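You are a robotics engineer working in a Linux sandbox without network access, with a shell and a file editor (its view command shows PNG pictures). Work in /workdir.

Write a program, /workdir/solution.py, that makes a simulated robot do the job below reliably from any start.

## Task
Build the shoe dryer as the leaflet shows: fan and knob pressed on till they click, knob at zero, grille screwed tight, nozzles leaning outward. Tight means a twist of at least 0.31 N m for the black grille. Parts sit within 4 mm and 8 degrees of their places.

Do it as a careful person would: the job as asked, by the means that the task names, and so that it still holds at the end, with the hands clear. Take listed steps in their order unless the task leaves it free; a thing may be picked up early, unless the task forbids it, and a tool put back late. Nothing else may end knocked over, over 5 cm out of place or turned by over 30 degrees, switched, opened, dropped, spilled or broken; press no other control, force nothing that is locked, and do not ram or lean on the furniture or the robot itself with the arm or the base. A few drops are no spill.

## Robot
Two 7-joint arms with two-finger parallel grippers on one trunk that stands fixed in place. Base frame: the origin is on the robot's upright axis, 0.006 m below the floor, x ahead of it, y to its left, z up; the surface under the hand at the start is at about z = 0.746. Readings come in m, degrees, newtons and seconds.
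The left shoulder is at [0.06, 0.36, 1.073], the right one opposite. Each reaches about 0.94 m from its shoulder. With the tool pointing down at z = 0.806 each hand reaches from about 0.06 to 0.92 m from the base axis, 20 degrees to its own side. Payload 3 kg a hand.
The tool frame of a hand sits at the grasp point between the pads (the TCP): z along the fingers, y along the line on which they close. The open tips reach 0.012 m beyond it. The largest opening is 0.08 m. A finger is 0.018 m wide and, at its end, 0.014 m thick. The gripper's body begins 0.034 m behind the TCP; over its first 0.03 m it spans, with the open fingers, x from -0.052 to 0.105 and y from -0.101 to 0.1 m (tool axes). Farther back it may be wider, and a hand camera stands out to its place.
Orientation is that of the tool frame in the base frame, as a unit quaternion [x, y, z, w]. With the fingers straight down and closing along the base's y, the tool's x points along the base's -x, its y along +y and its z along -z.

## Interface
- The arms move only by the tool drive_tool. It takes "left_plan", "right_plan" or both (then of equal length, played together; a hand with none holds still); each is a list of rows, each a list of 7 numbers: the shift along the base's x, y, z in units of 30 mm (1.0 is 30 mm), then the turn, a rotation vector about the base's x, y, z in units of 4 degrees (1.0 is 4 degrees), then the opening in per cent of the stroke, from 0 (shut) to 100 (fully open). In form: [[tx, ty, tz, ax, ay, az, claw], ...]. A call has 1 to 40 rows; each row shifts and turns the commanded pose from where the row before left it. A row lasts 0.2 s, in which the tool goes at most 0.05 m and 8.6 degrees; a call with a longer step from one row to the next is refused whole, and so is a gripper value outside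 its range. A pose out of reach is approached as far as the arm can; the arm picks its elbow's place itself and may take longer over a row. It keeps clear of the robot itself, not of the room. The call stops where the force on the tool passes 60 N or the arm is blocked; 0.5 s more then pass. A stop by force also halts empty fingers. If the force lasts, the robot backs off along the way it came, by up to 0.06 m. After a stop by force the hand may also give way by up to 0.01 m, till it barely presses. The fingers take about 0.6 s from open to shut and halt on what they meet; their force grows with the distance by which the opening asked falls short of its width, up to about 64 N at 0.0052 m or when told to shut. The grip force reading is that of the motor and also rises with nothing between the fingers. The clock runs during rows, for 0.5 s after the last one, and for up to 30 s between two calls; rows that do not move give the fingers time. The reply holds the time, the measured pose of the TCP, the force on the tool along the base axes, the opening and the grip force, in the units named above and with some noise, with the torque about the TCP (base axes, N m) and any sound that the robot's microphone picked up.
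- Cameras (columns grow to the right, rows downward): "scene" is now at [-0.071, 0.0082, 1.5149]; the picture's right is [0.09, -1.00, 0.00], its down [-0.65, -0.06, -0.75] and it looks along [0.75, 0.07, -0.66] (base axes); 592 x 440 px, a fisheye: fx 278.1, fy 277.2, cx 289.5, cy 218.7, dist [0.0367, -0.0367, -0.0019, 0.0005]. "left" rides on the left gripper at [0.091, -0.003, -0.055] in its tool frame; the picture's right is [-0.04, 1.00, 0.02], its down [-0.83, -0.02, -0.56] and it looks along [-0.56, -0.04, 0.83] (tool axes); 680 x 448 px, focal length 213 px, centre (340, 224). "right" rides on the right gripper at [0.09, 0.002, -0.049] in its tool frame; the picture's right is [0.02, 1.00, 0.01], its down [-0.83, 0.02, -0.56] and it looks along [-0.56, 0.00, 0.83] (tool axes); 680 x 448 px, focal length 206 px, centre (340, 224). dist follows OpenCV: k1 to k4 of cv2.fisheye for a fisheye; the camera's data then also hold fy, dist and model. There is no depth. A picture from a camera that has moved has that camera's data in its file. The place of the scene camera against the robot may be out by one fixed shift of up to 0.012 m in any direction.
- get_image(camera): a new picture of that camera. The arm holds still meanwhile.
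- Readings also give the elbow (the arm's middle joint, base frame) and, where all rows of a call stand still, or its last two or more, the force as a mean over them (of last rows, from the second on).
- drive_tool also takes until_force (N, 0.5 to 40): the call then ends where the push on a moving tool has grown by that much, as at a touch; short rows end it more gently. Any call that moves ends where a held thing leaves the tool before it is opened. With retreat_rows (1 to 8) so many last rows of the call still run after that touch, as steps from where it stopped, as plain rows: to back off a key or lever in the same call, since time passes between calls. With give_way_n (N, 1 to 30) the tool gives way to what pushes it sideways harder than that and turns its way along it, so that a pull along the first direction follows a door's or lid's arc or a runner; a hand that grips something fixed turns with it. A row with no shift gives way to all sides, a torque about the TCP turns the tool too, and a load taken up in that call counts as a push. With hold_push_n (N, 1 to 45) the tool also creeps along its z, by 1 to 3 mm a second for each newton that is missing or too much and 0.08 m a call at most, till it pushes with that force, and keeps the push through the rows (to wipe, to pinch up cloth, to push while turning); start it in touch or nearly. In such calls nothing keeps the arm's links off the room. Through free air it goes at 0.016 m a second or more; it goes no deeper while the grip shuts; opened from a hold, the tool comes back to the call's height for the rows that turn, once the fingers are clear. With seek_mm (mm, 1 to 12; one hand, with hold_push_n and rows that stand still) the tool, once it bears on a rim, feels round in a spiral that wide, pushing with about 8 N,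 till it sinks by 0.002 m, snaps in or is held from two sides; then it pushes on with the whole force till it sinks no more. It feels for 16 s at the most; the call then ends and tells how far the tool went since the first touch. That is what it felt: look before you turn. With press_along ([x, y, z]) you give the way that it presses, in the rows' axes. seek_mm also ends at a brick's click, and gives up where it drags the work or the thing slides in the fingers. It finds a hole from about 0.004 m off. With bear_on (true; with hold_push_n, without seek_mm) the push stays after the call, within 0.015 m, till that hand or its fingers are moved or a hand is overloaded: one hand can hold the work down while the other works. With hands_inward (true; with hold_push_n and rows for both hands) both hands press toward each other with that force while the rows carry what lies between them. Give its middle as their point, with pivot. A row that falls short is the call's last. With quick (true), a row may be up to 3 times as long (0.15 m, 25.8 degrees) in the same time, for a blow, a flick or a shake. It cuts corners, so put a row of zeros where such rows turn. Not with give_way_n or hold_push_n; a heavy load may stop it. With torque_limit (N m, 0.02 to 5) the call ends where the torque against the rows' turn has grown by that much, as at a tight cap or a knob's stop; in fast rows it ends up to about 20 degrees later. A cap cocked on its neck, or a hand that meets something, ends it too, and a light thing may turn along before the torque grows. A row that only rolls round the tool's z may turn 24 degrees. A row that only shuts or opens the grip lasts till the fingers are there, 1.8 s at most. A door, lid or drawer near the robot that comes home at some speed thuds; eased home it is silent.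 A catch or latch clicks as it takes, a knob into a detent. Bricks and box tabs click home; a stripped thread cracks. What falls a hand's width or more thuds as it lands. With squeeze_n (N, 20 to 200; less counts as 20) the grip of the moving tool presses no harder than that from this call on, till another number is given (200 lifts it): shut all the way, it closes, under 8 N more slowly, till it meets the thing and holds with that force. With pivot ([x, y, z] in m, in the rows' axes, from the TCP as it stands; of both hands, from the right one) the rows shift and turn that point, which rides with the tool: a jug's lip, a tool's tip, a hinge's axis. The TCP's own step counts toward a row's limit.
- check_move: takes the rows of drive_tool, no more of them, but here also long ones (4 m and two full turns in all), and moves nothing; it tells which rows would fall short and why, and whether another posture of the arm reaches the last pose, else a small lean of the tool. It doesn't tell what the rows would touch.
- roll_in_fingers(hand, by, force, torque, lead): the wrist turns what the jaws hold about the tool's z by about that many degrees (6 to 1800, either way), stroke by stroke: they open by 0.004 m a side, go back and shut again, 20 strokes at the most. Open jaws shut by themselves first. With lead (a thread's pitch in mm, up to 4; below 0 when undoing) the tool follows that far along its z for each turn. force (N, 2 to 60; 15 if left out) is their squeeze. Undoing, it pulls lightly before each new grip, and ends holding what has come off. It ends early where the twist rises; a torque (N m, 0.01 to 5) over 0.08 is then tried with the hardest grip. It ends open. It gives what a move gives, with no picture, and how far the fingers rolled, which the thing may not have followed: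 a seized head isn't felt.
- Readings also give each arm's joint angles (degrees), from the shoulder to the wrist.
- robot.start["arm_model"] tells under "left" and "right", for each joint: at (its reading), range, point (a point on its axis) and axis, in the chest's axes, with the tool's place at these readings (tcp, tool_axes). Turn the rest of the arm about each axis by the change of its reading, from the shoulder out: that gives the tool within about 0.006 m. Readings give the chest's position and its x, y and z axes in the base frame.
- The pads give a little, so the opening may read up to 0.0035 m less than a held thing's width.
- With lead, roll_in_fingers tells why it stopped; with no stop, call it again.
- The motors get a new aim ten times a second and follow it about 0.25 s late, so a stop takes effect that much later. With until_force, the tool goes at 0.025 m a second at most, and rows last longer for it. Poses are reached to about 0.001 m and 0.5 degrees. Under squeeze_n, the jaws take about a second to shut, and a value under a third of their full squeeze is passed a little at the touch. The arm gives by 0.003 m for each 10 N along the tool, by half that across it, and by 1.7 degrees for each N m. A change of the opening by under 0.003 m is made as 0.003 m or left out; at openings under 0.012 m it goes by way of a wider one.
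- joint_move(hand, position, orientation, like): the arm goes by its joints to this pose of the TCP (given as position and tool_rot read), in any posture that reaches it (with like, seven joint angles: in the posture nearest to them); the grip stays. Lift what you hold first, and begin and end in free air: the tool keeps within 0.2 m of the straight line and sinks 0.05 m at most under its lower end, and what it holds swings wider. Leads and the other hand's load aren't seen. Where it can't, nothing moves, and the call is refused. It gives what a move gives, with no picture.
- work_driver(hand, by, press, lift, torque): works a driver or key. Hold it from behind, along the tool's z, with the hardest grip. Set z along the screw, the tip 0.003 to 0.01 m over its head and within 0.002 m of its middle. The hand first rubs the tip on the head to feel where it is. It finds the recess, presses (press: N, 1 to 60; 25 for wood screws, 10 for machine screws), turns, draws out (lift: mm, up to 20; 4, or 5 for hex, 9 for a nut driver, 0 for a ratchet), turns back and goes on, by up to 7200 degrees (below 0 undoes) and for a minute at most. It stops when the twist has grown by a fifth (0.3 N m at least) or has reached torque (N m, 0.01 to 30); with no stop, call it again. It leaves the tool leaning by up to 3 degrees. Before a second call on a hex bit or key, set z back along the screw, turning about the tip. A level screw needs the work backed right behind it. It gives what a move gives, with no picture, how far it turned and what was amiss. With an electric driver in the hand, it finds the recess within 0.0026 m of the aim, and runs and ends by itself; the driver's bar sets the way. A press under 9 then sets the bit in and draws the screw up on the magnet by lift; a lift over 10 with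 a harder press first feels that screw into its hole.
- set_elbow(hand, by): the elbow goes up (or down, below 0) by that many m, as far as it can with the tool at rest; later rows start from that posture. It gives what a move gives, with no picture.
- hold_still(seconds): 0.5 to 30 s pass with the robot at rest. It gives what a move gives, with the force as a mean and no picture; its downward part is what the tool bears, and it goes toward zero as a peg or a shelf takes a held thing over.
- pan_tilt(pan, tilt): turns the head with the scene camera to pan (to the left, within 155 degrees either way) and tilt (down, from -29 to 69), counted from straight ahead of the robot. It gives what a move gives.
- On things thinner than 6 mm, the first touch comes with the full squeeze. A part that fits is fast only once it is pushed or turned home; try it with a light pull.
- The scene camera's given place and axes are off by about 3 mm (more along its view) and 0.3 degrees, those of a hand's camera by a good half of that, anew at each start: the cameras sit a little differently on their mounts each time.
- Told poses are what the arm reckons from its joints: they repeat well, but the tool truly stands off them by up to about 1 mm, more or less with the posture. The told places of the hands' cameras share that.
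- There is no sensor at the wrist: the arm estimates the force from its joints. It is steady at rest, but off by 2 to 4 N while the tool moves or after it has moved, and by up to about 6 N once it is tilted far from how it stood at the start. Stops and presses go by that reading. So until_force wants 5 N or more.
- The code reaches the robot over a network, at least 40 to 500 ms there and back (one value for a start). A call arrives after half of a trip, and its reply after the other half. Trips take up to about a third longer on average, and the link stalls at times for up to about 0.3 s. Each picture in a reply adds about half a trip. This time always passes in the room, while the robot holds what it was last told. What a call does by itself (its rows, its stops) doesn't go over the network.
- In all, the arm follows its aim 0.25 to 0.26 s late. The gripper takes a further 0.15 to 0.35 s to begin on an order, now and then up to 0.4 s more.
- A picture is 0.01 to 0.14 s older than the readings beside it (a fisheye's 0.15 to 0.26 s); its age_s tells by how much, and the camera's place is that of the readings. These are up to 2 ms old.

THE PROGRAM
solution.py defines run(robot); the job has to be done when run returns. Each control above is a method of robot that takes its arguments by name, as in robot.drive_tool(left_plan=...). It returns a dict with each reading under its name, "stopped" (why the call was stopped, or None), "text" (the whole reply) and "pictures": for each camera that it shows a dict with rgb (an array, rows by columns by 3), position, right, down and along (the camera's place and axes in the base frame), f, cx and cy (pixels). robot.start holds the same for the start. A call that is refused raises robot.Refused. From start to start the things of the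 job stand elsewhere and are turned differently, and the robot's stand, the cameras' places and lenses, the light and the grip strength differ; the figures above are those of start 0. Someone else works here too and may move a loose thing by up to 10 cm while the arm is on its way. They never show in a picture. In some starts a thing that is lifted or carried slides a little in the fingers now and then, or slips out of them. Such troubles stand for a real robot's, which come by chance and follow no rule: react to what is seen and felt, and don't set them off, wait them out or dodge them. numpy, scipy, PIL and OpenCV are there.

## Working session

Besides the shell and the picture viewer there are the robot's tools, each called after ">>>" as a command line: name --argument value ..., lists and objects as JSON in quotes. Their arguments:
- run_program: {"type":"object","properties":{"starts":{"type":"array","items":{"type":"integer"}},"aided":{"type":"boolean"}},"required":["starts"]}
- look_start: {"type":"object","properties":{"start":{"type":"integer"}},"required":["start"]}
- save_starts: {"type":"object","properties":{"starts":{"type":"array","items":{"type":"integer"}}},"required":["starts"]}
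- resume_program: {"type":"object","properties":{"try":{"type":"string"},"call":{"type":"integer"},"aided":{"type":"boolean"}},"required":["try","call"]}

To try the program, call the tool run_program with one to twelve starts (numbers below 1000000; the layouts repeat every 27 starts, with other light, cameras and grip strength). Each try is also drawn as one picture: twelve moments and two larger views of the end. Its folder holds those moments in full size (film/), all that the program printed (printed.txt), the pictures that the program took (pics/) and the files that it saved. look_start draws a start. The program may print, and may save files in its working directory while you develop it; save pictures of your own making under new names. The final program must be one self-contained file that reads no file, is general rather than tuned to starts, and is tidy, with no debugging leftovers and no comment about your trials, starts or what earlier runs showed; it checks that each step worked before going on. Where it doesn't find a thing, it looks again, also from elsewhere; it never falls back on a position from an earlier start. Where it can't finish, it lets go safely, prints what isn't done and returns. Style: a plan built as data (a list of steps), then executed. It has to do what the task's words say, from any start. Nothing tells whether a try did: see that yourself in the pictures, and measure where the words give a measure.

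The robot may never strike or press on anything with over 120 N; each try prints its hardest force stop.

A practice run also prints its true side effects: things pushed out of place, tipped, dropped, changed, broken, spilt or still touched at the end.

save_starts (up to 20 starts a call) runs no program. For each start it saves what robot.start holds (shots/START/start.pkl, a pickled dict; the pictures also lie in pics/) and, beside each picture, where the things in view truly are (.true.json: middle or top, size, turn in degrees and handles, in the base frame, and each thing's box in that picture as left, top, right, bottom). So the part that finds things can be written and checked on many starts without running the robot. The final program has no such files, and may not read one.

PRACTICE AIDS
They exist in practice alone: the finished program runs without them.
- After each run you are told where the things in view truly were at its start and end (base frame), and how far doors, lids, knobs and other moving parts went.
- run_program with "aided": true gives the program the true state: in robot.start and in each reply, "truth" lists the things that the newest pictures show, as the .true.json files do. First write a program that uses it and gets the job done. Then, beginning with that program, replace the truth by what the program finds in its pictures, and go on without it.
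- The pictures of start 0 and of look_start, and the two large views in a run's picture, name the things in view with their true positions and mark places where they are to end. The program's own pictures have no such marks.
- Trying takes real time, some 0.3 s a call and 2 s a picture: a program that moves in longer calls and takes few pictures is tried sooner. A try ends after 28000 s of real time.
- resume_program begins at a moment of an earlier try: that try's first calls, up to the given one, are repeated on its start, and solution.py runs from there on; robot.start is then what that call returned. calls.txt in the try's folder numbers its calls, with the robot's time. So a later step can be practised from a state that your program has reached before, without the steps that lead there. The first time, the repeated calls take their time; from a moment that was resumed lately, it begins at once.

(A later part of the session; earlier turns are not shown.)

```bash
cd /workdir; wc -l src/*.py; cat dev/build.sh; cat src/p4.py
```

```text
  315 src/p1.py
  362 src/p2.py
  276 src/p3.py
  875 src/p4.py
 1828 total
#!/bin/sh
cd /workdir; cat src/p[0-9].py > dev/main.py
if [ "$1" = final ]; then cp dev/main.py solution.py; elif [ -n "$1" ]; then cat dev/main.py dev/hook.py > solution.py; [ "$1" != hook ] && cat dev/$1.py >> solution.py; fi; true


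# ----------------------------------------------------------------------------------------------------- the robot

LEANT, SHORT = "the arm touched something", "out of reach"


class Rig:
    """The robot's controls in terms of poses."""

    def __init__(self, robot):
        self.robot, self.reading = robot, robot.start
        self.mounts = {hand: np.eye(4) for hand in HANDS}
        self.asked = {hand: self.opening(hand) for hand in HANDS}
        self.aim = {hand: self.pose(hand) for hand in HANDS}  # the commanded pose, which the measured one wavers about
        self.idle = {hand: np.zeros(3) for hand in HANDS}     # what the force reads without a touch
        self.clicked = False

    def call(self, control, **arguments):
        try:
            reply = getattr(self.robot, control)(**arguments)
        except self.robot.Refused as refusal:
            raise Setback(f"{control} was refused: {refusal}") from refusal
        self.reading = {**self.reading, **reply}
        heard = reply["text"].partition("heard:")[2].partition("\n")[0]
        self.clicked |= "snap" in heard or "click" in heard
        return reply

    def pose(self, hand):
        return tool_pose(self.reading, hand)

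    def opening(self, hand):
        return self.reading[hand + "_gripper_width"] * 1000

    def force(self, hand):
        return np.array(self.reading[hand + "_contact_force"])

    def look(self, hand):
        return View(hand, self.call("get_image", camera=hand)["pictures"][hand], self.reading, self.mounts)

    def play(self, hand, changes, **options):
        """Drives the tool by rows of shifts and turns. Returns why it was stopped or fell short, if it did."""
        claw = float(min(100, self.asked[hand] / 0.8))
        rows = [[*map(float, change / np.repeat((30, 4), 3)), claw] for change in changes]
        for first in range(0, len(rows), 40):
            reply = self.call("drive_tool", **{hand + "_plan": rows[first:first + 40]}, **options)
            lag = way(self.pose(hand), reduce(nudged, changes[first:first + 40], self.aim[hand]))
            self.aim[hand] = nudged(self.pose(hand), 0.75 * lag * (not reply["stopped"] and norm(lag) < 2))
            if "leant on" in reply["text"]:
                return LEANT
            if reply["stopped"] or (SHORT in reply["text"] and norm(lag) > 5):
                return reply["stopped"] or SHORT
        return None

    def drive(self, hand, *poses, pace=40, **options):
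        """Drives the tool through the poses at so many mm a row."""
        poses = np.array([self.aim[hand], *poses])
        legs = way(poses[:-1], poses[1:])
        times = np.cumsum([0, *np.maximum(norm(legs[:, :3], axis=1) / pace, norm(legs[:, 3:], axis=1) / 8) + 1e-6])
        at = np.interp(np.linspace(0, times[-1], int(times[-1]) + 2), times, np.arange(len(poses)))
        leg = np.minimum(at.astype(int), len(legs) - 1)
        stops = nudged(poses[leg], legs[leg] * (at - leg)[:, None])
        return self.play(hand, way(stops[:-1], stops[1:]), **options)

    def reach(self, hand, pose, pace=20, within=1.1):
        """Goes straight to a pose through free air, and makes up for what the arm falls short of it."""
        for _ in range(3):
            miss = way(self.pose(hand), pose)
            if norm(miss * np.repeat((1, 1.5), 3)) < within:
                return
            stopped = self.drive(hand, pose, pace=pace)
            if stopped == LEANT or stopped and norm(way(self.pose(hand), pose)) > 4 + within:
                raise Setback(f"the {hand} arm stopped: {stopped}")

    def lower(self, hand, pose, force=6):
        """Goes down to a pose till the tool touches something. Returns how far above the pose it stands."""
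        self.idle[hand] = self.force(hand)
        if self.drive(hand, pose, pace=5, until_force=force) == LEANT:
            raise Setback(LEANT)
        return self.pose(hand)[2, 3] - pose[2, 3]

    def weigh(self, hand):
        """The mean force on the tool at rest."""
        self.call("hold_still", seconds=1)
        return self.force(hand)

    def push(self, hand, force, rows=3, **options):
        force = float(force + self.idle[hand][2])
        return self.play(hand, np.zeros((rows, 6)), hold_push_n=force, press_along=[0, 0, -1], **options)

    def twist(self, hand, by):
        """Turns clockwise under a push. Returns whether the torque ended the turn."""
        rows = np.tile((0, 0, 0, 0, 0, -1.6), (int(by / 1.6) + 1, 1))
        return "torque" in (self.play(hand, rows, hold_push_n=20, torque_limit=0.55) or "")

    def bear(self, hand, force):
        """Goes from a touch to a push of so many newtons straight down, or back to a touch."""
        for _ in range(6):
            excess = self.force(hand) - self.idle[hand] - (0, 0, force)
            if norm(excess) < 3 or (not force and excess[2] < 2):
                return
            self.play(hand, [np.append(np.clip(excess * (0.08, 0.08, 0.26), -5, 12), (0, 0, 0))])

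    def grip(self, hand, opening):
        self.asked[hand] = opening
        self.play(hand, np.zeros((1, 6)))

    def raise_elbow(self, hand):
        """Swings the elbow back up if it has strayed to a side."""
        top = links(hand, posture(hand, self.pose(hand))[0])[0][:3, 3]
        stray = top - np.multiply(self.reading[hand + "_elbow"], 1000)
        if norm(stray) > 70 and stray[2] > 10:
            self.call("set_elbow", hand=hand, by=float(stray[2] / 1000))

    def straighten(self, hand, pose):
        """Goes by the joints to a pose close by, with the elbow right on top."""
        self.call("joint_move", hand=hand, position=(pose[:3, 3] / 1000).tolist(),
                  orientation=Rotation.from_matrix(pose[:3, :3]).as_quat().tolist(),
                  like=np.insert(posture(hand, pose)[0], 2, 0).tolist())
        self.aim[hand] = self.pose(hand)

    def travel(self, hand, goal, terrain, load=(), within=2):
        """Goes up, over the terrain and down to the goal. load: points of what the hand holds, in the tool frame."""
        points = np.concatenate([finger_points(self.opening(hand)), finger_points(self.asked[hand]), BODY_POINTS, *load])
        path = terrain.path(hand, self.pose(hand), goal, points)
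        if terrain.headroom(moved(self.pose(hand), points), 24) < 10:
            self.drive(hand, path[0], pace=25)
        for stretch in np.array_split(path, len(path) // 14 + 1):
            stopped = self.drive(hand, *stretch)
            self.raise_elbow(hand)
            if stopped and norm(way(self.pose(hand), stretch[-1])) > 15:
                raise Setback(f"the {hand} arm stopped: {stopped}")
        self.reach(hand, within_reach(hand, goal), pace=30, within=within)


# -------------------------------------------------------------------------------------------- what is on the table

BOARD = 8    # the thickness of the boards that most parts stand on
SURE = 0.33  # the likeness from which a thing counts as seen
# Where a hand looks at first: from the base ahead and to its own side, the tool's turn and tilt, and its distance.
SURVEY = ((0, 30, 70, 15, 230), (-20, 0, -20, -25, 230), (0, 60, -125, 0, 220),
          (20, 330, -85, 12, 290), (20, 330, 0, 15, 290), (40, 330, 60, 0, 280))


class Scene:
    """Finds the base, the leaflet and the parts, and keeps track of them."""

    def __init__(self, rig):
        self.rig, self.base, self.leaflet = rig, None, None
        self.table = 741.0
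        self.home = np.eye(4)  # under the base as it was found, with x along that of its axes which leads ahead
        self.shapes, self.loose, self.seated = {}, [], {}
        self.bumps = []  # where the fingers have met something that was not seen

    def things(self, *without):
        return [t for t in (self.base, self.leaflet, *self.loose, *self.seated.values()) if t and t not in without]

    def terrain(self, *without, plus=(), level=None):
        return Terrain([*self.things(*without), *plus], level or self.table, self.bumps, self.home)

    def seat(self, step, about=0):
        return self.base.pose @ shift(*np.multiply(step.seat, self.base.shape.scale)) @ turn(z=about)

    def free_places(self, parts, aside):
        """Poses in which such parts rest on the bare table in front of the base, about so far to either side."""
        shape, rests = parts[0].shape, []
        for pose in [*turn(*np.transpose(shape.kind.rests[:3] + (OVERTURNED,) * shape.kind.reversible)),
                     *(shift(*-part.pose[:3, 3]) @ part.pose for part in map(levelled, parts))]:
            rests += [pose] * all(angle(pose[2], rest[2]) > 15 for rest in rests)
        turned = (turn(z=np.arange(0, 360, 30))[:, None] @ rests).reshape(-1, 4, 4) @ shift(*-shape.middle)
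        turned = shift(z=self.table - moved(turned, shape.corners)[..., 2].min(1)) @ turned
        spots = lattice(range(-300, -200, 30), range(-180, 181, 30), 0)
        cost = abs(abs(spots[:, 1]) - aside) + 3 * np.maximum(abs(spots[:, 1]) + spots[:, 0] + 120, 0)
        spots = moved(self.home, spots) * (1, 1, 0)
        taken = np.concatenate([moved(t.pose, t.shape.skin[:500]) for t in self.things()] + self.bumps) * (1, 1, 0)
        cost += 600 * ramp(cKDTree(taken).query(spots)[0], 140, 30) ** 2 + 0.2 * abs(spots[:, 1])
        return (shift(*spots[np.argsort(cost)[:2]].T)[:, None] @ turned).reshape(-1, 4, 4)

    def missing(self):
        wanted = [step.kind for step in PLAN if step.name not in self.seated]
        return [kind for kind in KINDS for _ in range(wanted.count(kind) - sum(t.shape.name == kind for t in self.loose))]

    def fly(self, hand, pose):
        """Takes an empty hand to a pose, high enough for things that have not been found if the arm can rise so far."""
        try:
            self.rig.travel(hand, pose, self.terrain(level=self.table + 150), within=15)
        except Setback as setback:
            if SHORT not in str(setback) or not self.shapes:
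                raise
            self.rig.travel(hand, pose, self.terrain(), within=15)

    def park(self, hand):
        pose = parked(hand, self.home)
        if norm(way(self.rig.pose(hand), pose)) > 30:
            self.fly(hand, pose @ turn(z=posture(hand, self.rig.pose(hand))[0][5] - posture(hand, pose)[0][5]))
            self.rig.straighten(hand, pose)

    def look_at(self, hand, x, y, about, tilt, distance):
        """A picture of a spot on the table from as near to the given viewpoint as the hand can get."""
        self.park(OTHER[hand])
        pose = shift(x, y, self.table) @ turn(z=about) @ turn(y=180 - tilt) @ shift(z=-distance)
        inward = (shoulder(hand) - pose[:3, 3]) * (1, 1, 0)
        steps = lattice(np.linspace(-0.6, 0.6, 61), range(0, 200, 20))
        poses = shift(*(steps[:, :1] * inward + steps[:, 1:] * (0, 0, 1)).T) @ pose
        (joints, strain), terrain = posture(hand, poses), self.terrain()
        points = moved(poses, np.concatenate([finger_points(80), BODY_POINTS]))
        clearance = np.minimum(terrain.headroom(points, 60), terrain.arm_headroom(hand, joints))
        free = (clearance > 30) & terrain.has_room(hand, joints) & (poses[:, 0, 3] > 340)
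        self.rig.asked[hand] = 80
        self.fly(hand, poses[np.argmin(np.where(free, strain + abs(steps) @ (15, 0.02), np.inf))])
        return self.rig.look(hand)

    def plausible(self, thing):
        """Whether a thing can be there: the leaflet behind the base, a part on the table or the base and clear of the leaflet."""
        if thing.shape.name in ("base", "leaflet"):
            return not self.base or moved(inv(thing.pose), self.base.middle)[0, 0] < -130

        def within(pose, middle, reach):
            return (abs(moved(inv(pose), thing.middle)[0, :2] - middle) < reach).all()

        high = thing.foot > self.table + 30
        return (within(self.home, (-35, 0), (415, 650)) and within(self.base.pose, 0, 130 if high else 95) == high
                and not (self.leaflet and within(self.leaflet.pose, (210, 0), (200, 225))))

    def search(self, shape, views, area, levels, spread=(3, 3, 3, 4, 4, 10), anyhow=False, rounds=3):
        """The thing of this shape, not yet known, that the views show best; None if they show none."""
        known, found = self.things(), [(0, None)]
        for count in range(rounds + 2 * anyhow):
            if max(score for score, _ in found) < 1.6 * SURE:
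                guesses = list(filter(self.plausible, sightings(shape, views, known, area, levels, count >= rounds)))
                fits = [recognise(guess, views, known, spread) for guess in guesses[:10 if count == 1 else 4]]
                found += [(score, thing) for score, thing in fits if self.plausible(thing)]
        score, thing = max(found, key=lambda pair: pair[0])
        return thing if score > SURE * (0.7 if shape.name in ("grille", "base") else 1) else None

    def find_leaflet(self, views):
        (x, y, _), before, self.leaflet = self.base.middle, self.leaflet, None
        self.leaflet = self.search(Shape("leaflet", 1), views, ((x + 100, x + 550), (y - 500, y + 700)), [self.table + 7],
                                   (14, 14, 2, 0.3, 0.3, 4), rounds=6) or before

    def overview(self):
        """Finds the base and the leaflet roughly, from high above the near side of the table."""
        for hand in HANDS:
            self.rig.drive(hand, shift(z=max(0, 1100 - self.rig.pose(hand)[2, 3])) @ self.rig.pose(hand))
        for ahead, aside in ((480, 220), (540, 300), (430, 170), (520, 180)):
            for hand in HANDS:
                self.fly(hand, shift(ahead, aside * SIDE[hand], 1130) @ turn(y=168))
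            views, self.base, self.leaflet = [self.rig.look(hand) for hand in HANDS], None, None
            base = self.search(Shape("base", 0.96), views, ((350, 1000), (-500, 600)), [self.table], (8, 8, 6, 0, 0, 8))
            if base:
                self.base = calibrate(base, views, [])
                self.table = self.base.pose[2, 3]
                self.find_leaflet(views)
            if self.leaflet:
                return
        if not self.base:
            raise Setback("the base is not to be seen")

    def survey(self):
        """Looks over the whole table, measures the base and the cameras, and finds the parts."""
        self.loose = []
        self.overview()
        x, y, _ = self.base.middle
        self.home = max(self.base.pose @ turn(z=(0, 90, 180, 270)), key=lambda pose: pose[0, 0])
        views = [self.look_at(hand, x + ahead, y + aside * SIDE[hand], about * SIDE[hand], tilt, distance)
                 for hand in HANDS for ahead, aside, about, tilt, distance in SURVEY]
        self.base = calibrate(as_marked(self.base, views, [], lambda twin: 0), views, [])
< truncated lines 277-572 >
...       for thing in things:
            self.concern = thing.middle
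            if not self.scene.follow(thing, [view], [self.carried] if self.held else []):
                raise Setback(f"the {thing.shape.name} is not where it was")
            if thing in self.scene.loose:
                self.check_marks(thing, view, self.scene.things(thing))
        return view

    # Handling a part

    def approach(self, hand, part, grip, opening):
        """Brings the open fingers down to a grip on the part. Returns by how much they have stopped short."""
        rig, scene = self.rig, self.scene
        watched = [scene.base] * (part in scene.seated.values()) + [part]
        self.concern = part.middle
        scene.park(OTHER[hand])
        rig.asked[hand] = opening
        rise = max(part.top - (part.pose @ grip)[2, 3], 0)
        rig.travel(hand, raised(part.pose @ grip, rise + 35), scene.terrain())
        self.watch(hand, *watched)
        rig.reach(hand, within_reach(hand, raised(part.pose @ grip, rise + 18)))
        for _ in range(2):
            short = rig.lower(hand, part.pose @ grip)
            if short < 2:
                break
        self.watch(hand, *watched)
        return short

    def close_on(self, hand, width):
        self.rig.grip(hand, 0)
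        if not -5.5 < self.rig.opening(hand) - width < 3:
            self.rig.grip(hand, width + Grips.SLACK)
            raise Setback("the fingers did not close on the part")

    def take_hold(self, hand, part, g):
        rig, grips = self.rig, self.grips_of(part.shape)
        try:
            short = self.approach(hand, part, grips.poses[g], grips.openings[g])
            tips = moved(rig.pose(hand), finger_points(rig.opening(hand)))
            if short > np.clip((part.top - tips[:, 2].min()) / 2.5, 4, 8):
                self.scene.bumps.append(tips[tips[:, 2] < tips[:, 2].min() + 3])
                raise Setback("the fingers met something on the way down")
            rig.reach(hand, shift(z=short + 0.5 if short > 1.5 else 0) @ part.pose @ grips.poses[g], pace=5)
            if short < 1.5:
                rig.idle[hand] = rig.weigh(hand)
            self.close_on(hand, grips.widths[g])
        except Setback as setback:
            if LEANT in str(setback):
                self.scene.bumps.append(self.scene.terrain().lowest_of_arm(hand, rig.pose(hand)))
            self.back_out(hand, part)
            raise

    def back_out(self, hand, part):
        height = part.top + 35 - self.rig.pose(hand)[2, 3]
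        if height > 3:
            self.rig.drive(hand, within_reach(hand, raised(self.rig.pose(hand), height)), pace=12)

    def lift_off(self, hand, part):
        """Opens the fingers and lifts them off the part."""
        rig = self.rig
        rig.bear(hand, 0)
        rig.grip(hand, rig.opening(hand) + Grips.SLACK + 1)
        self.back_out(hand, part)

    def release(self):
        """Leaves the held part where it is, and returns it."""
        self.rig.bear(self.holder, 0)
        hand, part = self.holder, self.held
        part.pose = self.carried.pose
        self.holder = self.held = None
        self.lift_off(hand, part)
        return part

    def carry(self, place):
        """Takes the held part to a pose in free air."""
        try:
            self.rig.travel(self.holder, place @ inv(self.held.pose), self.scene.terrain(),
                            [moved(self.held.pose, self.held.shape.skin[:400])])
        finally:
            self.check_hold()

    def let_go(self):
        """Puts a part that is still held down on the table, in the way that takes the least tipping."""
        if not self.held:
            return
        self.check_hold()
        hand, places = self.holder, self.scene.free_places([self.picked], 0)
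        tools = places @ inv(self.held.pose)
        cost = self.scene.terrain().cost(hand, shift(z=3) @ tools, np.full(len(tools), self.rig.opening(hand) + Grips.SLACK))
        place = places[np.argmin(np.minimum(cost, 50) + 5 * tools[:, 2, 2])]
        self.carry(shift(z=30) @ place)
        self.rig.lower(hand, shift(z=-10) @ place @ inv(self.held.pose))
        self.scene.loose.append(self.release())

    # The moves

    def pick(self, step, move, part):
        rig, hand = self.rig, move.hand
        self.take_hold(hand, part, move.grip)
        self.scene.loose.remove(part)
        self.picked = Thing(part.shape, part.pose)
        on_peg = part.shape.kind.hollow and abs(part.pose[2, 2]) > 0.9 and part.foot > self.scene.table + BOARD / 2
        self.holder, self.held, part.pose = hand, part, inv(rig.pose(hand)) @ part.pose
        start = rig.pose(hand)
        if not self.lifts_alone(hand) and on_peg:
            self.work_off(hand, start)

    def lifts_alone(self, hand):
        """Lifts the held part by more than a peg's height. The weight and the wood grain tell if its board comes along."""
        rig, before = self.rig, self.watch(hand)
        rig.reach(hand, shift(z=17) @ rig.pose(hand), pace=6, within=3)
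        load, stays = (rig.idle[hand] - rig.weigh(hand))[2], ground_stays(self.picked, before, self.watch(hand))
        return load < 1.7 + 5 * stays

    def work_off(self, hand, start):
        """Rocks a part that sits tight on its peg slowly about its foot, so that the board's weight draws the peg out."""
        rig, foot, width = self.rig, shift(*self.picked.pose[:2, 3], self.picked.foot), self.rig.opening(hand)
        leans = shift(z=13) @ foot @ turn(*np.outer(self.picked.pose[:3, 0], (0, 5, -5, 0))) @ inv(foot) @ start
        for count in range(1, 21):
            rig.reach(hand, leans[0], pace=6, within=3)
            rig.drive(hand, *leans, pace=0.5)
            if rig.opening(hand) < width - 1.5:
                break
            if count % 5 == 0:
                alone = self.lifts_alone(hand)
                self.follow_held(rig.look(hand), strained=True)
                if alone and self.carried.foot > self.picked.foot + 18:
                    return
                if self.carried.foot < self.picked.foot + 23:
                    break
        self.check_hold()
        rig.drive(hand, start, pace=3, until_force=10)
        self.release()
        raise Setback("the part is not yet off its peg")

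    def draw(self, step, move, base):
        """Slides the base over the table."""
        rig, hand = self.rig, move.hand
        self.take_hold(hand, base, move.grip)
        start = rig.pose(hand)
        rig.drive(hand, move.place @ inv(base.pose) @ start, pace=5, until_force=25)
        self.scene.put(base, shift(*(rig.pose(hand) - start)[:2, 3]) @ base.pose)
        self.lift_off(hand, base)
        self.scene.look_around(base.middle)

    def drag(self, step, move, part):
        """Slides a part that can't be gripped over the table, under the shut fingertips."""
        rig, hand = self.rig, move.hand
        self.approach(hand, part, inv(part.pose) @ shift(z=-4) @ pokes(part)[move.grip], 0)
        rig.push(hand, 8)
        rig.drive(hand, shift(*(move.place - part.pose)[:2, 3]) @ rig.pose(hand), pace=3, hold_push_n=8, press_along=[0, 0, -1])
        part.pose = move.place
        self.back_out(hand, part)
        self.scene.look_around(part.middle, anyhow=True)

    def set_down(self, step, move, part):
        rig, hand = self.rig, move.hand
        self.carry(shift(z=25) @ move.place)
        self.watch(hand)
        tool = move.place @ inv(self.held.pose)
        rig.reach(hand, shift(z=14) @ tool)
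        rig.lower(hand, shift(z=-8) @ tool)
        self.scene.loose.append(self.release())
        part.pose = shift(z=part.foot - self.scene.table if part.foot > self.scene.table + 4 else 0) @ move.place
        self.watch(hand, part)

    def hand_over(self, step, move, part):
        rig, giver, taker, grips = self.rig, self.holder, move.hand, self.grips_of(part.shape)
        grip = grips.poses[move.grip]
        self.scene.park(taker)
        self.carry(shift(y=120 * SIDE[giver]) @ move.place)
        self.watch(giver)
        rig.asked[taker] = grips.openings[move.grip] + 6
        rig.travel(taker, move.place @ grip @ shift(z=-50), self.scene.terrain())
        try:
            rig.reach(giver, move.place @ inv(self.held.pose))
            for back in (-25, 0):
                self.check_hold()
                seen = fit(self.carried, [rig.look(taker)], [], (1.5, 1.5, 1.5, 1, 1, 1))
                rig.reach(taker, seen.pose @ grip @ shift(z=back), pace=8)
            self.close_on(taker, grips.widths[move.grip])
            self.holder, part.pose = taker, inv(rig.pose(taker)) @ seen.pose
            rig.grip(giver, rig.opening(giver) + 16)
        finally:
            free = giver if self.holder == taker else taker
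            rig.drive(free, rig.pose(free) @ shift(z=-55), pace=12)
            for hand in (giver, taker):
                rig.drive(hand, shift(y=80 * SIDE[hand]) @ rig.pose(hand))
            self.scene.park(free)
        self.watch(taker)

    def insert(self, step, move, part):
        """Lowers the part into its seat. On the rim of a firm seat it feels its way, on a wobbly one it tries close by."""
        rig, scene, hand = self.rig, self.scene, move.hand
        carriers = [scene.base] + ([scene.seated[step.onto]] if step.onto else [])
        local, depth = inv(carriers[-1].pose) @ move.place, step.depth * part.shape.scale
        entered = max(0.62 * depth, depth - 4)
        self.carry(shift(z=max(depth + 22, scene.base.top + 12 - scene.seat(step)[2, 3])) @ move.place)
        rig.clicked = False
        for attempt in range(30 if step.onto else 5):
            self.watch(hand, *carriers)
            tool = shift(*RANDOM.normal(0, 0.8 * ramp(attempt, 1, 6), 2)) @ carriers[-1].pose @ local @ inv(self.held.pose)
            rig.reach(hand, shift(z=depth + 5) @ tool, pace=10)
            if attempt:
                if rig.lower(hand, shift(z=-7) @ tool) - 7 > entered and not step.onto:
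                    rig.push(hand, 8, seek_mm=4)
                    rig.bear(hand, 0)
                self.check_hold()
                if (rig.pose(hand) - tool)[2, 3] < -5:
                    raise Setback("the part meets no seat")
                if (rig.pose(hand) - tool)[2, 3] < entered:
                    break
                rig.drive(hand, shift(z=depth + 5 - (rig.pose(hand) - tool)[2, 3]) @ rig.pose(hand), pace=5, until_force=8)
        else:
            raise Setback("the part does not go in")
        for force in (12, 20, 30):
            if (rig.pose(hand) - tool)[2, 3] > 2.2 and step.finish == "rest":
                rig.bear(hand, force)
        height = max(0, (rig.pose(hand) - tool)[2, 3])
        scene.seated[step.name] = self.release()
        part.pose = shift(z=height) @ carriers[-1].pose @ local
        self.gauge(step, hand, part)

    # Finishing a step

    def gauge(self, step, hand, part):
        """Sees how high a part stands in its seat."""
        scene = self.scene
        view, others = self.watch(hand, scene.base), scene.things(part)
        heights = np.arange(0, step.depth, 1.5) + scene.seat(step)[2, 3] - part.foot
        part.pose = max(shift(z=heights) @ part.pose, key=lambda pose: (
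            likeness(Thing(part.shape, pose), [view], others, coloured=0) or 0) - 0.001 * pose[2, 3])
        if not scene.follow(part, [view]):
            raise Setback("the part is not in its seat")
        if step.kind == "knob":
            self.check_marks(part, view, others)

    def set_pointer(self, step, knob):
        """Turns the knob in its seat till it points as the leaflet shows."""
        for tries_left in (3, 2, 1, 0):
            error = way(knob.pose, self.scene.seat(step, step.turns[0]))[5]
            if abs(error) < 7 - tries_left:
                return
            if tries_left:
                hand, g = self.best_grip(knob)
                self.take_hold(hand, knob, g)
                grip = inv(knob.pose) @ self.rig.pose(hand)
                poses = knob.pose @ turn(z=np.linspace(0, error, 12)) @ grip
                self.rig.play(hand, way(poses[:-1], poses[1:]), torque_limit=0.4)
                knob.pose = self.rig.pose(hand) @ inv(grip)
                self.lift_off(hand, knob)
                self.gauge(step, hand, knob)
        raise Setback("the knob does not point at zero")

    def rest(self, step, part):
        """Makes sure that the part is right down in its seat."""
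        for force in (15, 30, 45, None):
            if part.foot - self.scene.seat(step)[2, 3] < 2.5:
                return
            if force:
                hand, g = self.best_grip(part)
                self.take_hold(hand, part, g)
                self.rig.bear(hand, force)
                self.lift_off(hand, part)
                self.gauge(step, hand, part)
        raise Setback("the part does not go right down")

    def click(self, step, part):
        """Presses on the part with shut fingers till it clicks."""
        rig, grips = self.rig, self.grips_of(part.shape)
        if step.kind == "knob":
            self.set_pointer(step, part)
        if rig.clicked:
            return
        hand, g = self.best_grip(part)
        tips = moved(grips.poses[g], finger_points(0.0))
        lowest = tips[tips[:, 2] < tips[:, 2].min() + 1].mean(0)
        self.approach(hand, part, shift(*2 * part.shape.middle - lowest - (0, 0, 1)) @ grips.poses[g], 0)
        for force in (15, 30, 42, 52):
            if not rig.clicked:
                rig.bear(hand, force)
        self.lift_off(hand, part)
        if not rig.clicked:
            raise Setback("there was no click")

    def screw(self, step, part):
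        """Turns the part clockwise, as far as the wrist goes with each grip, till it is tight."""
        rig, grips = self.rig, self.grips_of(part.shape)
        straight = np.flatnonzero(grips.askew < 0.01)
        for _ in range(7):
            ways = [(LIMITS[hand][1, 5] - joints[5], hand, g) for hand in HANDS for g in straight
                    for joints, strain in [posture(hand, part.pose @ grips.poses[g])] if strain < np.inf]
            if not ways:
                raise Setback("no hand gets at the part")
            room, hand, g = max(ways, key=lambda w: w[0] + 200 * np.sign(SIDE[w[1]] * (part.middle[1] + 20)))
            self.take_hold(hand, part, g)
            rig.push(hand, 20)
            start = rig.pose(hand)
            tight = rig.twist(hand, min(room, 240)) and rig.twist(hand, 14)
            self.sunk += (start - rig.pose(hand))[2, 3]
            part.pose = rig.pose(hand) @ inv(start) @ part.pose
            self.lift_off(hand, part)
            if tight and self.sunk > 1.2:
                return
        raise Setback("the thread does not take")


def run(robot):
    job = Job(robot)
    job.run()
    job.withdraw()
    left = [step.name for step in PLAN if step.name not in job.done]
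    print("Not done: " + ", ".join(left) if left else "The shoe dryer is built.")
```

```bash
cd /workdir; sed -n 275,575p src/p4.py
```

```text
        self.table = self.base.pose[2, 3]

    def find_missing(self, views, area, anyhow=False):
        """Adds the parts that the views show; anyhow: also those that lie askew or on the base."""
        levels = [self.table, self.table + BOARD, self.table + 60 * self.base.shape.scale][:2 + anyhow]
        for kind in self.missing():
            thing = self.search(self.shapes[kind], views, area, levels, anyhow=anyhow)
            if thing:
                self.loose.append(thing)

    def look_around(self, spot, step=None, anyhow=False):
        """Looks at a spot from three sides and brings up to date what is known of the things around it."""
        x, y = spot[:2]
        hand = "left" if y > 0 else "right"
        views = [self.look_at(hand, x, y, about * SIDE[hand], 12, RANDOM.uniform(210, 280))
                 for about in RANDOM.uniform(-105, -65) + np.array([0, 75, 150])]
        for thing in self.things(self.leaflet):
            distance = norm(thing.middle[:2] - (x, y))
            least = SURE * (0.55 if thing not in self.loose else 1.6 if distance < 20 else 0.9)
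            if distance < 200 and not self.follow(thing, views, least=least):
                self.lose(thing, views)
        if step and step.kind in self.missing() and norm(self.seat(step)[:2, 3] - (x, y)) < 140:
            self.find_seated(step, views)
        self.find_missing(views, ((x - 250, x + 250), (y - 250, y + 250)), anyhow)

    def lose(self, thing, views):
        """Forgets a part that is gone. The base is looked for nearby."""
        if thing is self.base:
            (x, y, _), seated = thing.middle, self.seated
            self.base, self.seated = None, {}
            found = self.search(thing.shape, views, ((x - 200, x + 200), (y - 200, y + 200)), [thing.foot], (8, 8, 1, 0, 0, 8))
            self.base, self.seated = thing, seated
            self.put(thing, (found or thing).pose)
        elif thing.shape.name not in ("fan", "filter", "grille") or "grille" not in self.seated:
            self.loose = [t for t in self.loose if t is not thing]
            self.seated = {name: t for name, t in self.seated.items() if t is not thing}

    def find_seated(self, step, views):
        """Takes the step's part as seated if the views show it in its seat."""
        guess = Thing(self.shapes[step.kind], self.seat(step, step.turns[0]))
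        score, thing = recognise(guess, views, self.things(), (1, 1, 3, 1, 1, 5))
        if score > SURE and norm(thing.middle[:2] - guess.middle[:2]) < 4:
            self.seated.setdefault(step.name, thing)

    def put(self, thing, pose):
        for seated in self.seated.values() if thing is self.base else ():
            seated.pose = pose @ inv(thing.pose) @ seated.pose
        thing.pose = pose

    def follow(self, thing, views, held=(), least=0.55 * SURE):
        """Corrects the pose of a thing by a little. False where the views don't show it there."""
        others, anchor = [*self.things(thing), *held], None
        if thing is self.base:
            spread = (3, 3, 0.3, 0.01, 0.01, 2)
        elif thing in self.loose:
            spread = (2.5, 2.5, 0.6, 0.3, 0.3, 4)
        else:
            spread, anchor = (0.4, 0.4, 2, 0.6, 0.6, 2), thing.pose @ shift(z=thing.shape.middle[2] * (1 - thing.pose[2, 2]))
        again = fit(thing, views, others, spread, anchor)
        score = likeness(again, views, others, coloured=0.5 * (thing in self.loose))
        if score is not None and score > least:
            self.put(thing, again.pose)
        return score is None or score > least


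# ------------------------------------------------------------------------------------------------------- the job

class Job:
    """Carries out the steps of the plan."""

    def __init__(self, robot):
        self.rig = Rig(robot)
        self.scene = Scene(self.rig)
        self.grips, self.done, self.setbacks = {}, set(), dict.fromkeys(PLAN, 0)
        self.holder = None   # the hand that holds a part
        self.held = None     # that part, with its pose in the tool frame
        self.picked = None   # the same part as it stood before
        self.concern = None  # the spot to look at after a setback
        self.aside = []      # parts that have been put out of the way
        self.unseen = []     # the kinds of part that the last search did not find
        self.sunk = 0        # how far the thread has drawn its part down

    def run(self):
        for step in iter(self.next_step, None):
            try:
                self.prepare(step, self.setbacks[step])
                if step is self.next_step():
                    self.carry_out(step)
            except Setback as setback:
                print(f"{step.name}: {setback}")
                self.setbacks[step] += 1
                if self.setbacks[step] > 9:
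                    return

    def next_step(self):
        self.done &= set(self.scene.seated)
        return next((step for step in PLAN if step.name not in self.done), None)

    def withdraw(self):
        for action in (self.let_go, *(lambda hand=hand: self.scene.park(hand) for hand in HANDS)):
            try:
                action()
            except Setback as setback:
                print(f"withdrawing: {setback}")

    def prepare(self, step, setbacks):
        """Frees the hands and makes sure that the parts are known."""
        scene, concern = self.scene, self.concern
        if setbacks:
            self.withdraw()
            self.let_go()
        if not scene.shapes:
            scene.survey()
        if concern is not None:
            scene.look_around(concern, step, anyhow=setbacks > 0)
        self.concern = None
        for ahead, aside in ((0, 0), (0, -300), (0, 300), (-200, -200), (-200, 200), (150, -450), (0, 500)):
            at_hand = step.name in scene.seated or any(thing.shape.name == step.kind for thing in scene.loose)
            if at_hand and scene.missing() in ([], self.unseen):
                break
            scene.look_around(moved(scene.home, (ahead, aside, 0))[0], step, anyhow=True)
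        self.unseen = scene.missing()

    def carry_out(self, step):
        for _ in range(8):
            if step.name not in self.scene.seated:
                part, moves = self.route(step)
                for move in moves:
                    getattr(self, move.action)(step, move, part)
        if step.name not in self.scene.seated:
            raise Setback("the part was set down too often")
        getattr(self, step.finish)(step, self.scene.seated[step.name])
        self.done.add(step.name)
        self.concern, self.rig.clicked = None, False
        if not self.next_step():
            self.scene.look_around(self.scene.base.middle)

    # Choosing the moves

    def grips_of(self, shape):
        if shape.name not in self.grips:
            self.grips[shape.name] = Grips(shape)
        return self.grips[shape.name]

    def pick_costs(self, parts, *without):
        terrains = (self.scene.terrain(part, *without, level=min(part.foot, self.scene.table + BOARD)) for part in parts)
        return np.concatenate([self.grips_of(p.shape).costs([p.pose], t, from_above) for p, t in zip(parts, terrains)])

    def in_the_way(self, parts, further=True):
        """Yields the things that bar the most open grip on any of these parts, and then those that hem them in."""
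        scene = self.scene
        near = [t for t in (*scene.loose, scene.base) if t not in parts and min(norm(t.middle - p.middle) for p in parts) < 350]
        free = self.pick_costs(parts, *near)
        bars = [np.isinf(self.pick_costs(parts, *(t for t in near if t is not thing))) for thing in near]
        best = np.argmin(free + sum(bar * (8 if t in (scene.base, *self.aside) else 4) for t, bar in zip(near, bars)))
        barring = [thing for thing, bar in zip(near, bars) if bar.flat[best] and free.flat[best] < np.inf]
        yield from barring
        for thing in barring if further else ():
            yield from self.in_the_way([thing], further=False)

    def forethought(self, step):
        """Yields the things that have to be moved while the dryer is still low."""
        scene, to_come = self.scene, [s for s in PLAN if s.name not in self.scene.seated]
        parts = [Thing(scene.shapes[s.kind], scene.seat(s, s.turns[0])) for s in to_come]
        bare, built = scene.terrain(*scene.loose), scene.terrain(*scene.loose, plus=parts)
        if any(Router(self.grips_of(p.shape), "insert", [p.pose], bare).cost.min() > 3 for s, p in zip(to_come, parts) if s.onto):
            yield scene.base
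        for part in scene.loose if parts[to_come.index(step)].top > scene.base.top + 50 else ():
            now, later = (self.grips_of(part.shape).costs([part.pose], terrain, from_above).min() for terrain in (bare, built))
            if later >= max(4, now + 1) and self.setbacks[step] < 5:
                yield part
                yield from self.in_the_way([part])

    def route(self, step):
        """The thing to take next for this step and the moves to make with it."""
        scene, shape = self.scene, self.scene.shapes[step.kind]
        parts = [thing for thing in scene.loose if thing.shape is shape]
        if not parts:
            raise Setback("the part is not to be seen")
        for found in filter(None, map(self.way_aside, self.forethought(step))):
            return found
        seats = scene.seat(step, step.turns)
        if shape.kind.reversible:
            seats = np.concatenate([seats, seats @ shape.about_middle(turn(*OVERTURNED))])
        router = Router(self.grips_of(shape), "insert", seats, scene.terrain())
        turns = Rotation.random(400, random_state=RANDOM).as_rotvec(degrees=True)
        in_air = shift(450, np.clip(scene.home[1, 3] / 2, -50, 120), scene.table + 210) @ turn(*turns.T) @ shift(*-shape.middle)
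        on_table = scene.free_places(parts, 0)
        return router.route(parts, self.pick_costs(parts), on_table, in_air) or self.make_room(parts)

    def make_room(self, parts):
        for found in filter(None, map(self.way_aside, [*self.in_the_way(parts), *parts])):
            return found
        self.concern, self.aside, self.scene.bumps = parts[0].middle, [], []
        self.scene.loose.remove(parts[0])
        raise Setback("no hand can bring the part to its seat")

    def way_aside(self, thing):
        """The thing and the moves that bring it toward the free front of the table; None where there are none."""
        if self.aside.count(thing) > 1:
            return None
        picks = self.pick_costs([thing])[0]
        stranded = picks.min() == np.inf and thing.top < self.scene.table + 50
        moves = self.by_dragging(thing) if stranded else self.by_grip(thing, picks)
        self.aside += [thing] * bool(moves)
        return moves and (thing, moves)

    def by_grip(self, thing, picks):
        scene, grips = self.scene, self.grips_of(thing.shape)
        if thing is scene.base:
            place = shift(*-45 * scene.home[:3, 0]) @ thing.pose
            blocked = Terrain(scene.loose, scene.table).headroom(moved(place, thing.shape.skin), 2) < 0
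            total = np.where(blocked or place[0, 3] < scene.home[0, 3] - 110, np.inf, picks + grips.askew)
            h, g = np.unravel_index(total.argmin(), total.shape)
            moves = [Move("draw", HANDS[h], g, place)]
        else:
            router = Router(grips, "set_down", scene.free_places([thing], 150), scene.terrain())
            total = picks + router.cost
            h, g = np.unravel_index(total.argmin(), total.shape)
            moves = [Move("pick", HANDS[h], g, thing.pose), *router.chain[h, g]]
        return moves if total.min() < np.inf else None

    def by_dragging(self, part):
        """The drag after which a part is easiest to take, be it with the things around it or once they are gone."""
        scene, tools = self.scene, pokes(part)
        terrains = scene.terrain(part, level=part.foot), scene.terrain(*scene.things(scene.leaflet), level=part.foot)
        offsets = np.concatenate([np.zeros((1, 3)), *(circle(length, 0, 16) for length in (30, 50, 70, 100))])
        swept = moved(part.pose, part.shape.skin[:300]) + np.multiply.outer((0.25, 0.5, 0.75, 1), offsets[:, None])
        offsets = offsets[(terrains[0].headroom(swept, 2).min(0) > -3) | ~offsets.any(1)]
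        picks = [self.grips_of(part.shape).costs(shift(*offsets.T) @ part.pose, t, from_above).min((1, 2)) for t in terrains]
        costs = np.minimum(picks, 12).sum(0) + norm(offsets, axis=1) / 100
        for offset in offsets[np.argsort(costs)[:(costs < costs[0]).sum()]]:
            total = 5 * tools[:, 2, 2] + [sum(terrains[0].cost(hand, at, np.zeros(len(at))) for at in (tools, shift(*offset) @ tools))
                                          for hand in HANDS]
            if total.min() < np.inf:
                h, g = np.unravel_index(total.argmin(), total.shape)
                return [Move("drag", HANDS[h], g, shift(*offset) @ part.pose)]
        return None

    def best_grip(self, part):
        """The hand and the grip with which to work on a part where it is."""
        grips = self.grips_of(part.shape)
        total = self.pick_costs([part])[0] + grips.askew + grips.poorness
        if total.min() == np.inf:
            raise Setback("no hand gets at the part")
        h, g = np.unravel_index(total.argmin(), total.shape)
        return HANDS[h], g

    # Keeping an eye on things

    @property
    def carried(self):
        return Thing(self.held.shape, self.rig.pose(self.holder) @ self.held.pose)

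    def check_hold(self):
        self.concern = self.carried.middle
        if self.rig.opening(self.holder) < 5:
            self.holder = self.held = None
            raise Setback("the part has left the fingers")

    def follow_held(self, view, strained=False):
        """Measures how the part sits in the fingers. strained: it has borne a load and may well have slid."""
        self.check_hold()
        part, tool, others = self.carried, self.rig.pose(self.holder), self.scene.things()
        steady, slid = (fit(part, [view], others, spread, tool)
                        for spread in ((0.3, 0.7, 0.2, 0.3, 0.1, 0.7), (3, 0.7, 4, 1, 6, 1.5)))
        scores = [likeness(thing, [view], others, coloured=0) or SURE for thing in (steady, slid)]
        spots = [view.pixel(moved(view.inward @ thing.pose, part.shape.core)) for thing in (steady, slid)]
        if max(scores) < 0.5 * SURE:
            raise Setback("the part does not sit in the fingers as it should")
        has_slid = scores[1] > scores[0] + 0.06 and np.percentile(norm(spots[1] - spots[0], axis=1), 80) > 3 * (not strained)
        part = slid if has_slid else steady
        try:
            self.check_marks(part, view, others)
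        finally:
            self.held.pose = inv(tool) @ part.pose

    def check_marks(self, part, view, others):
        before, part.pose = part.pose, as_marked(part, [view], others, lambda twin: 0.04 * (twin is part)).pose
        if norm(way(before, part.pose)[3:]) > 22:
            self.concern = None
            raise Setback(f"the {part.shape.name} is turned another way than it seemed")

    def watch(self, hand, *things):
        """Takes a picture and follows the held part and these things in it."""
        view = self.rig.look(hand)
        if self.held:
            self.follow_held(view)
        for thing in things:
            self.concern = thing.middle
            if not self.scene.follow(thing, [view], [self.carried] if self.held else []):
                raise Setback(f"the {thing.shape.name} is not where it was")
            if thing in self.scene.loose:
                self.check_marks(thing, view, self.scene.things(thing))
        return view

    # Handling a part

    def approach(self, hand, part, grip, opening):
        """Brings the open fingers down to a grip on the part. Returns by how much they have stopped short."""
        rig, scene = self.rig, self.scene
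```

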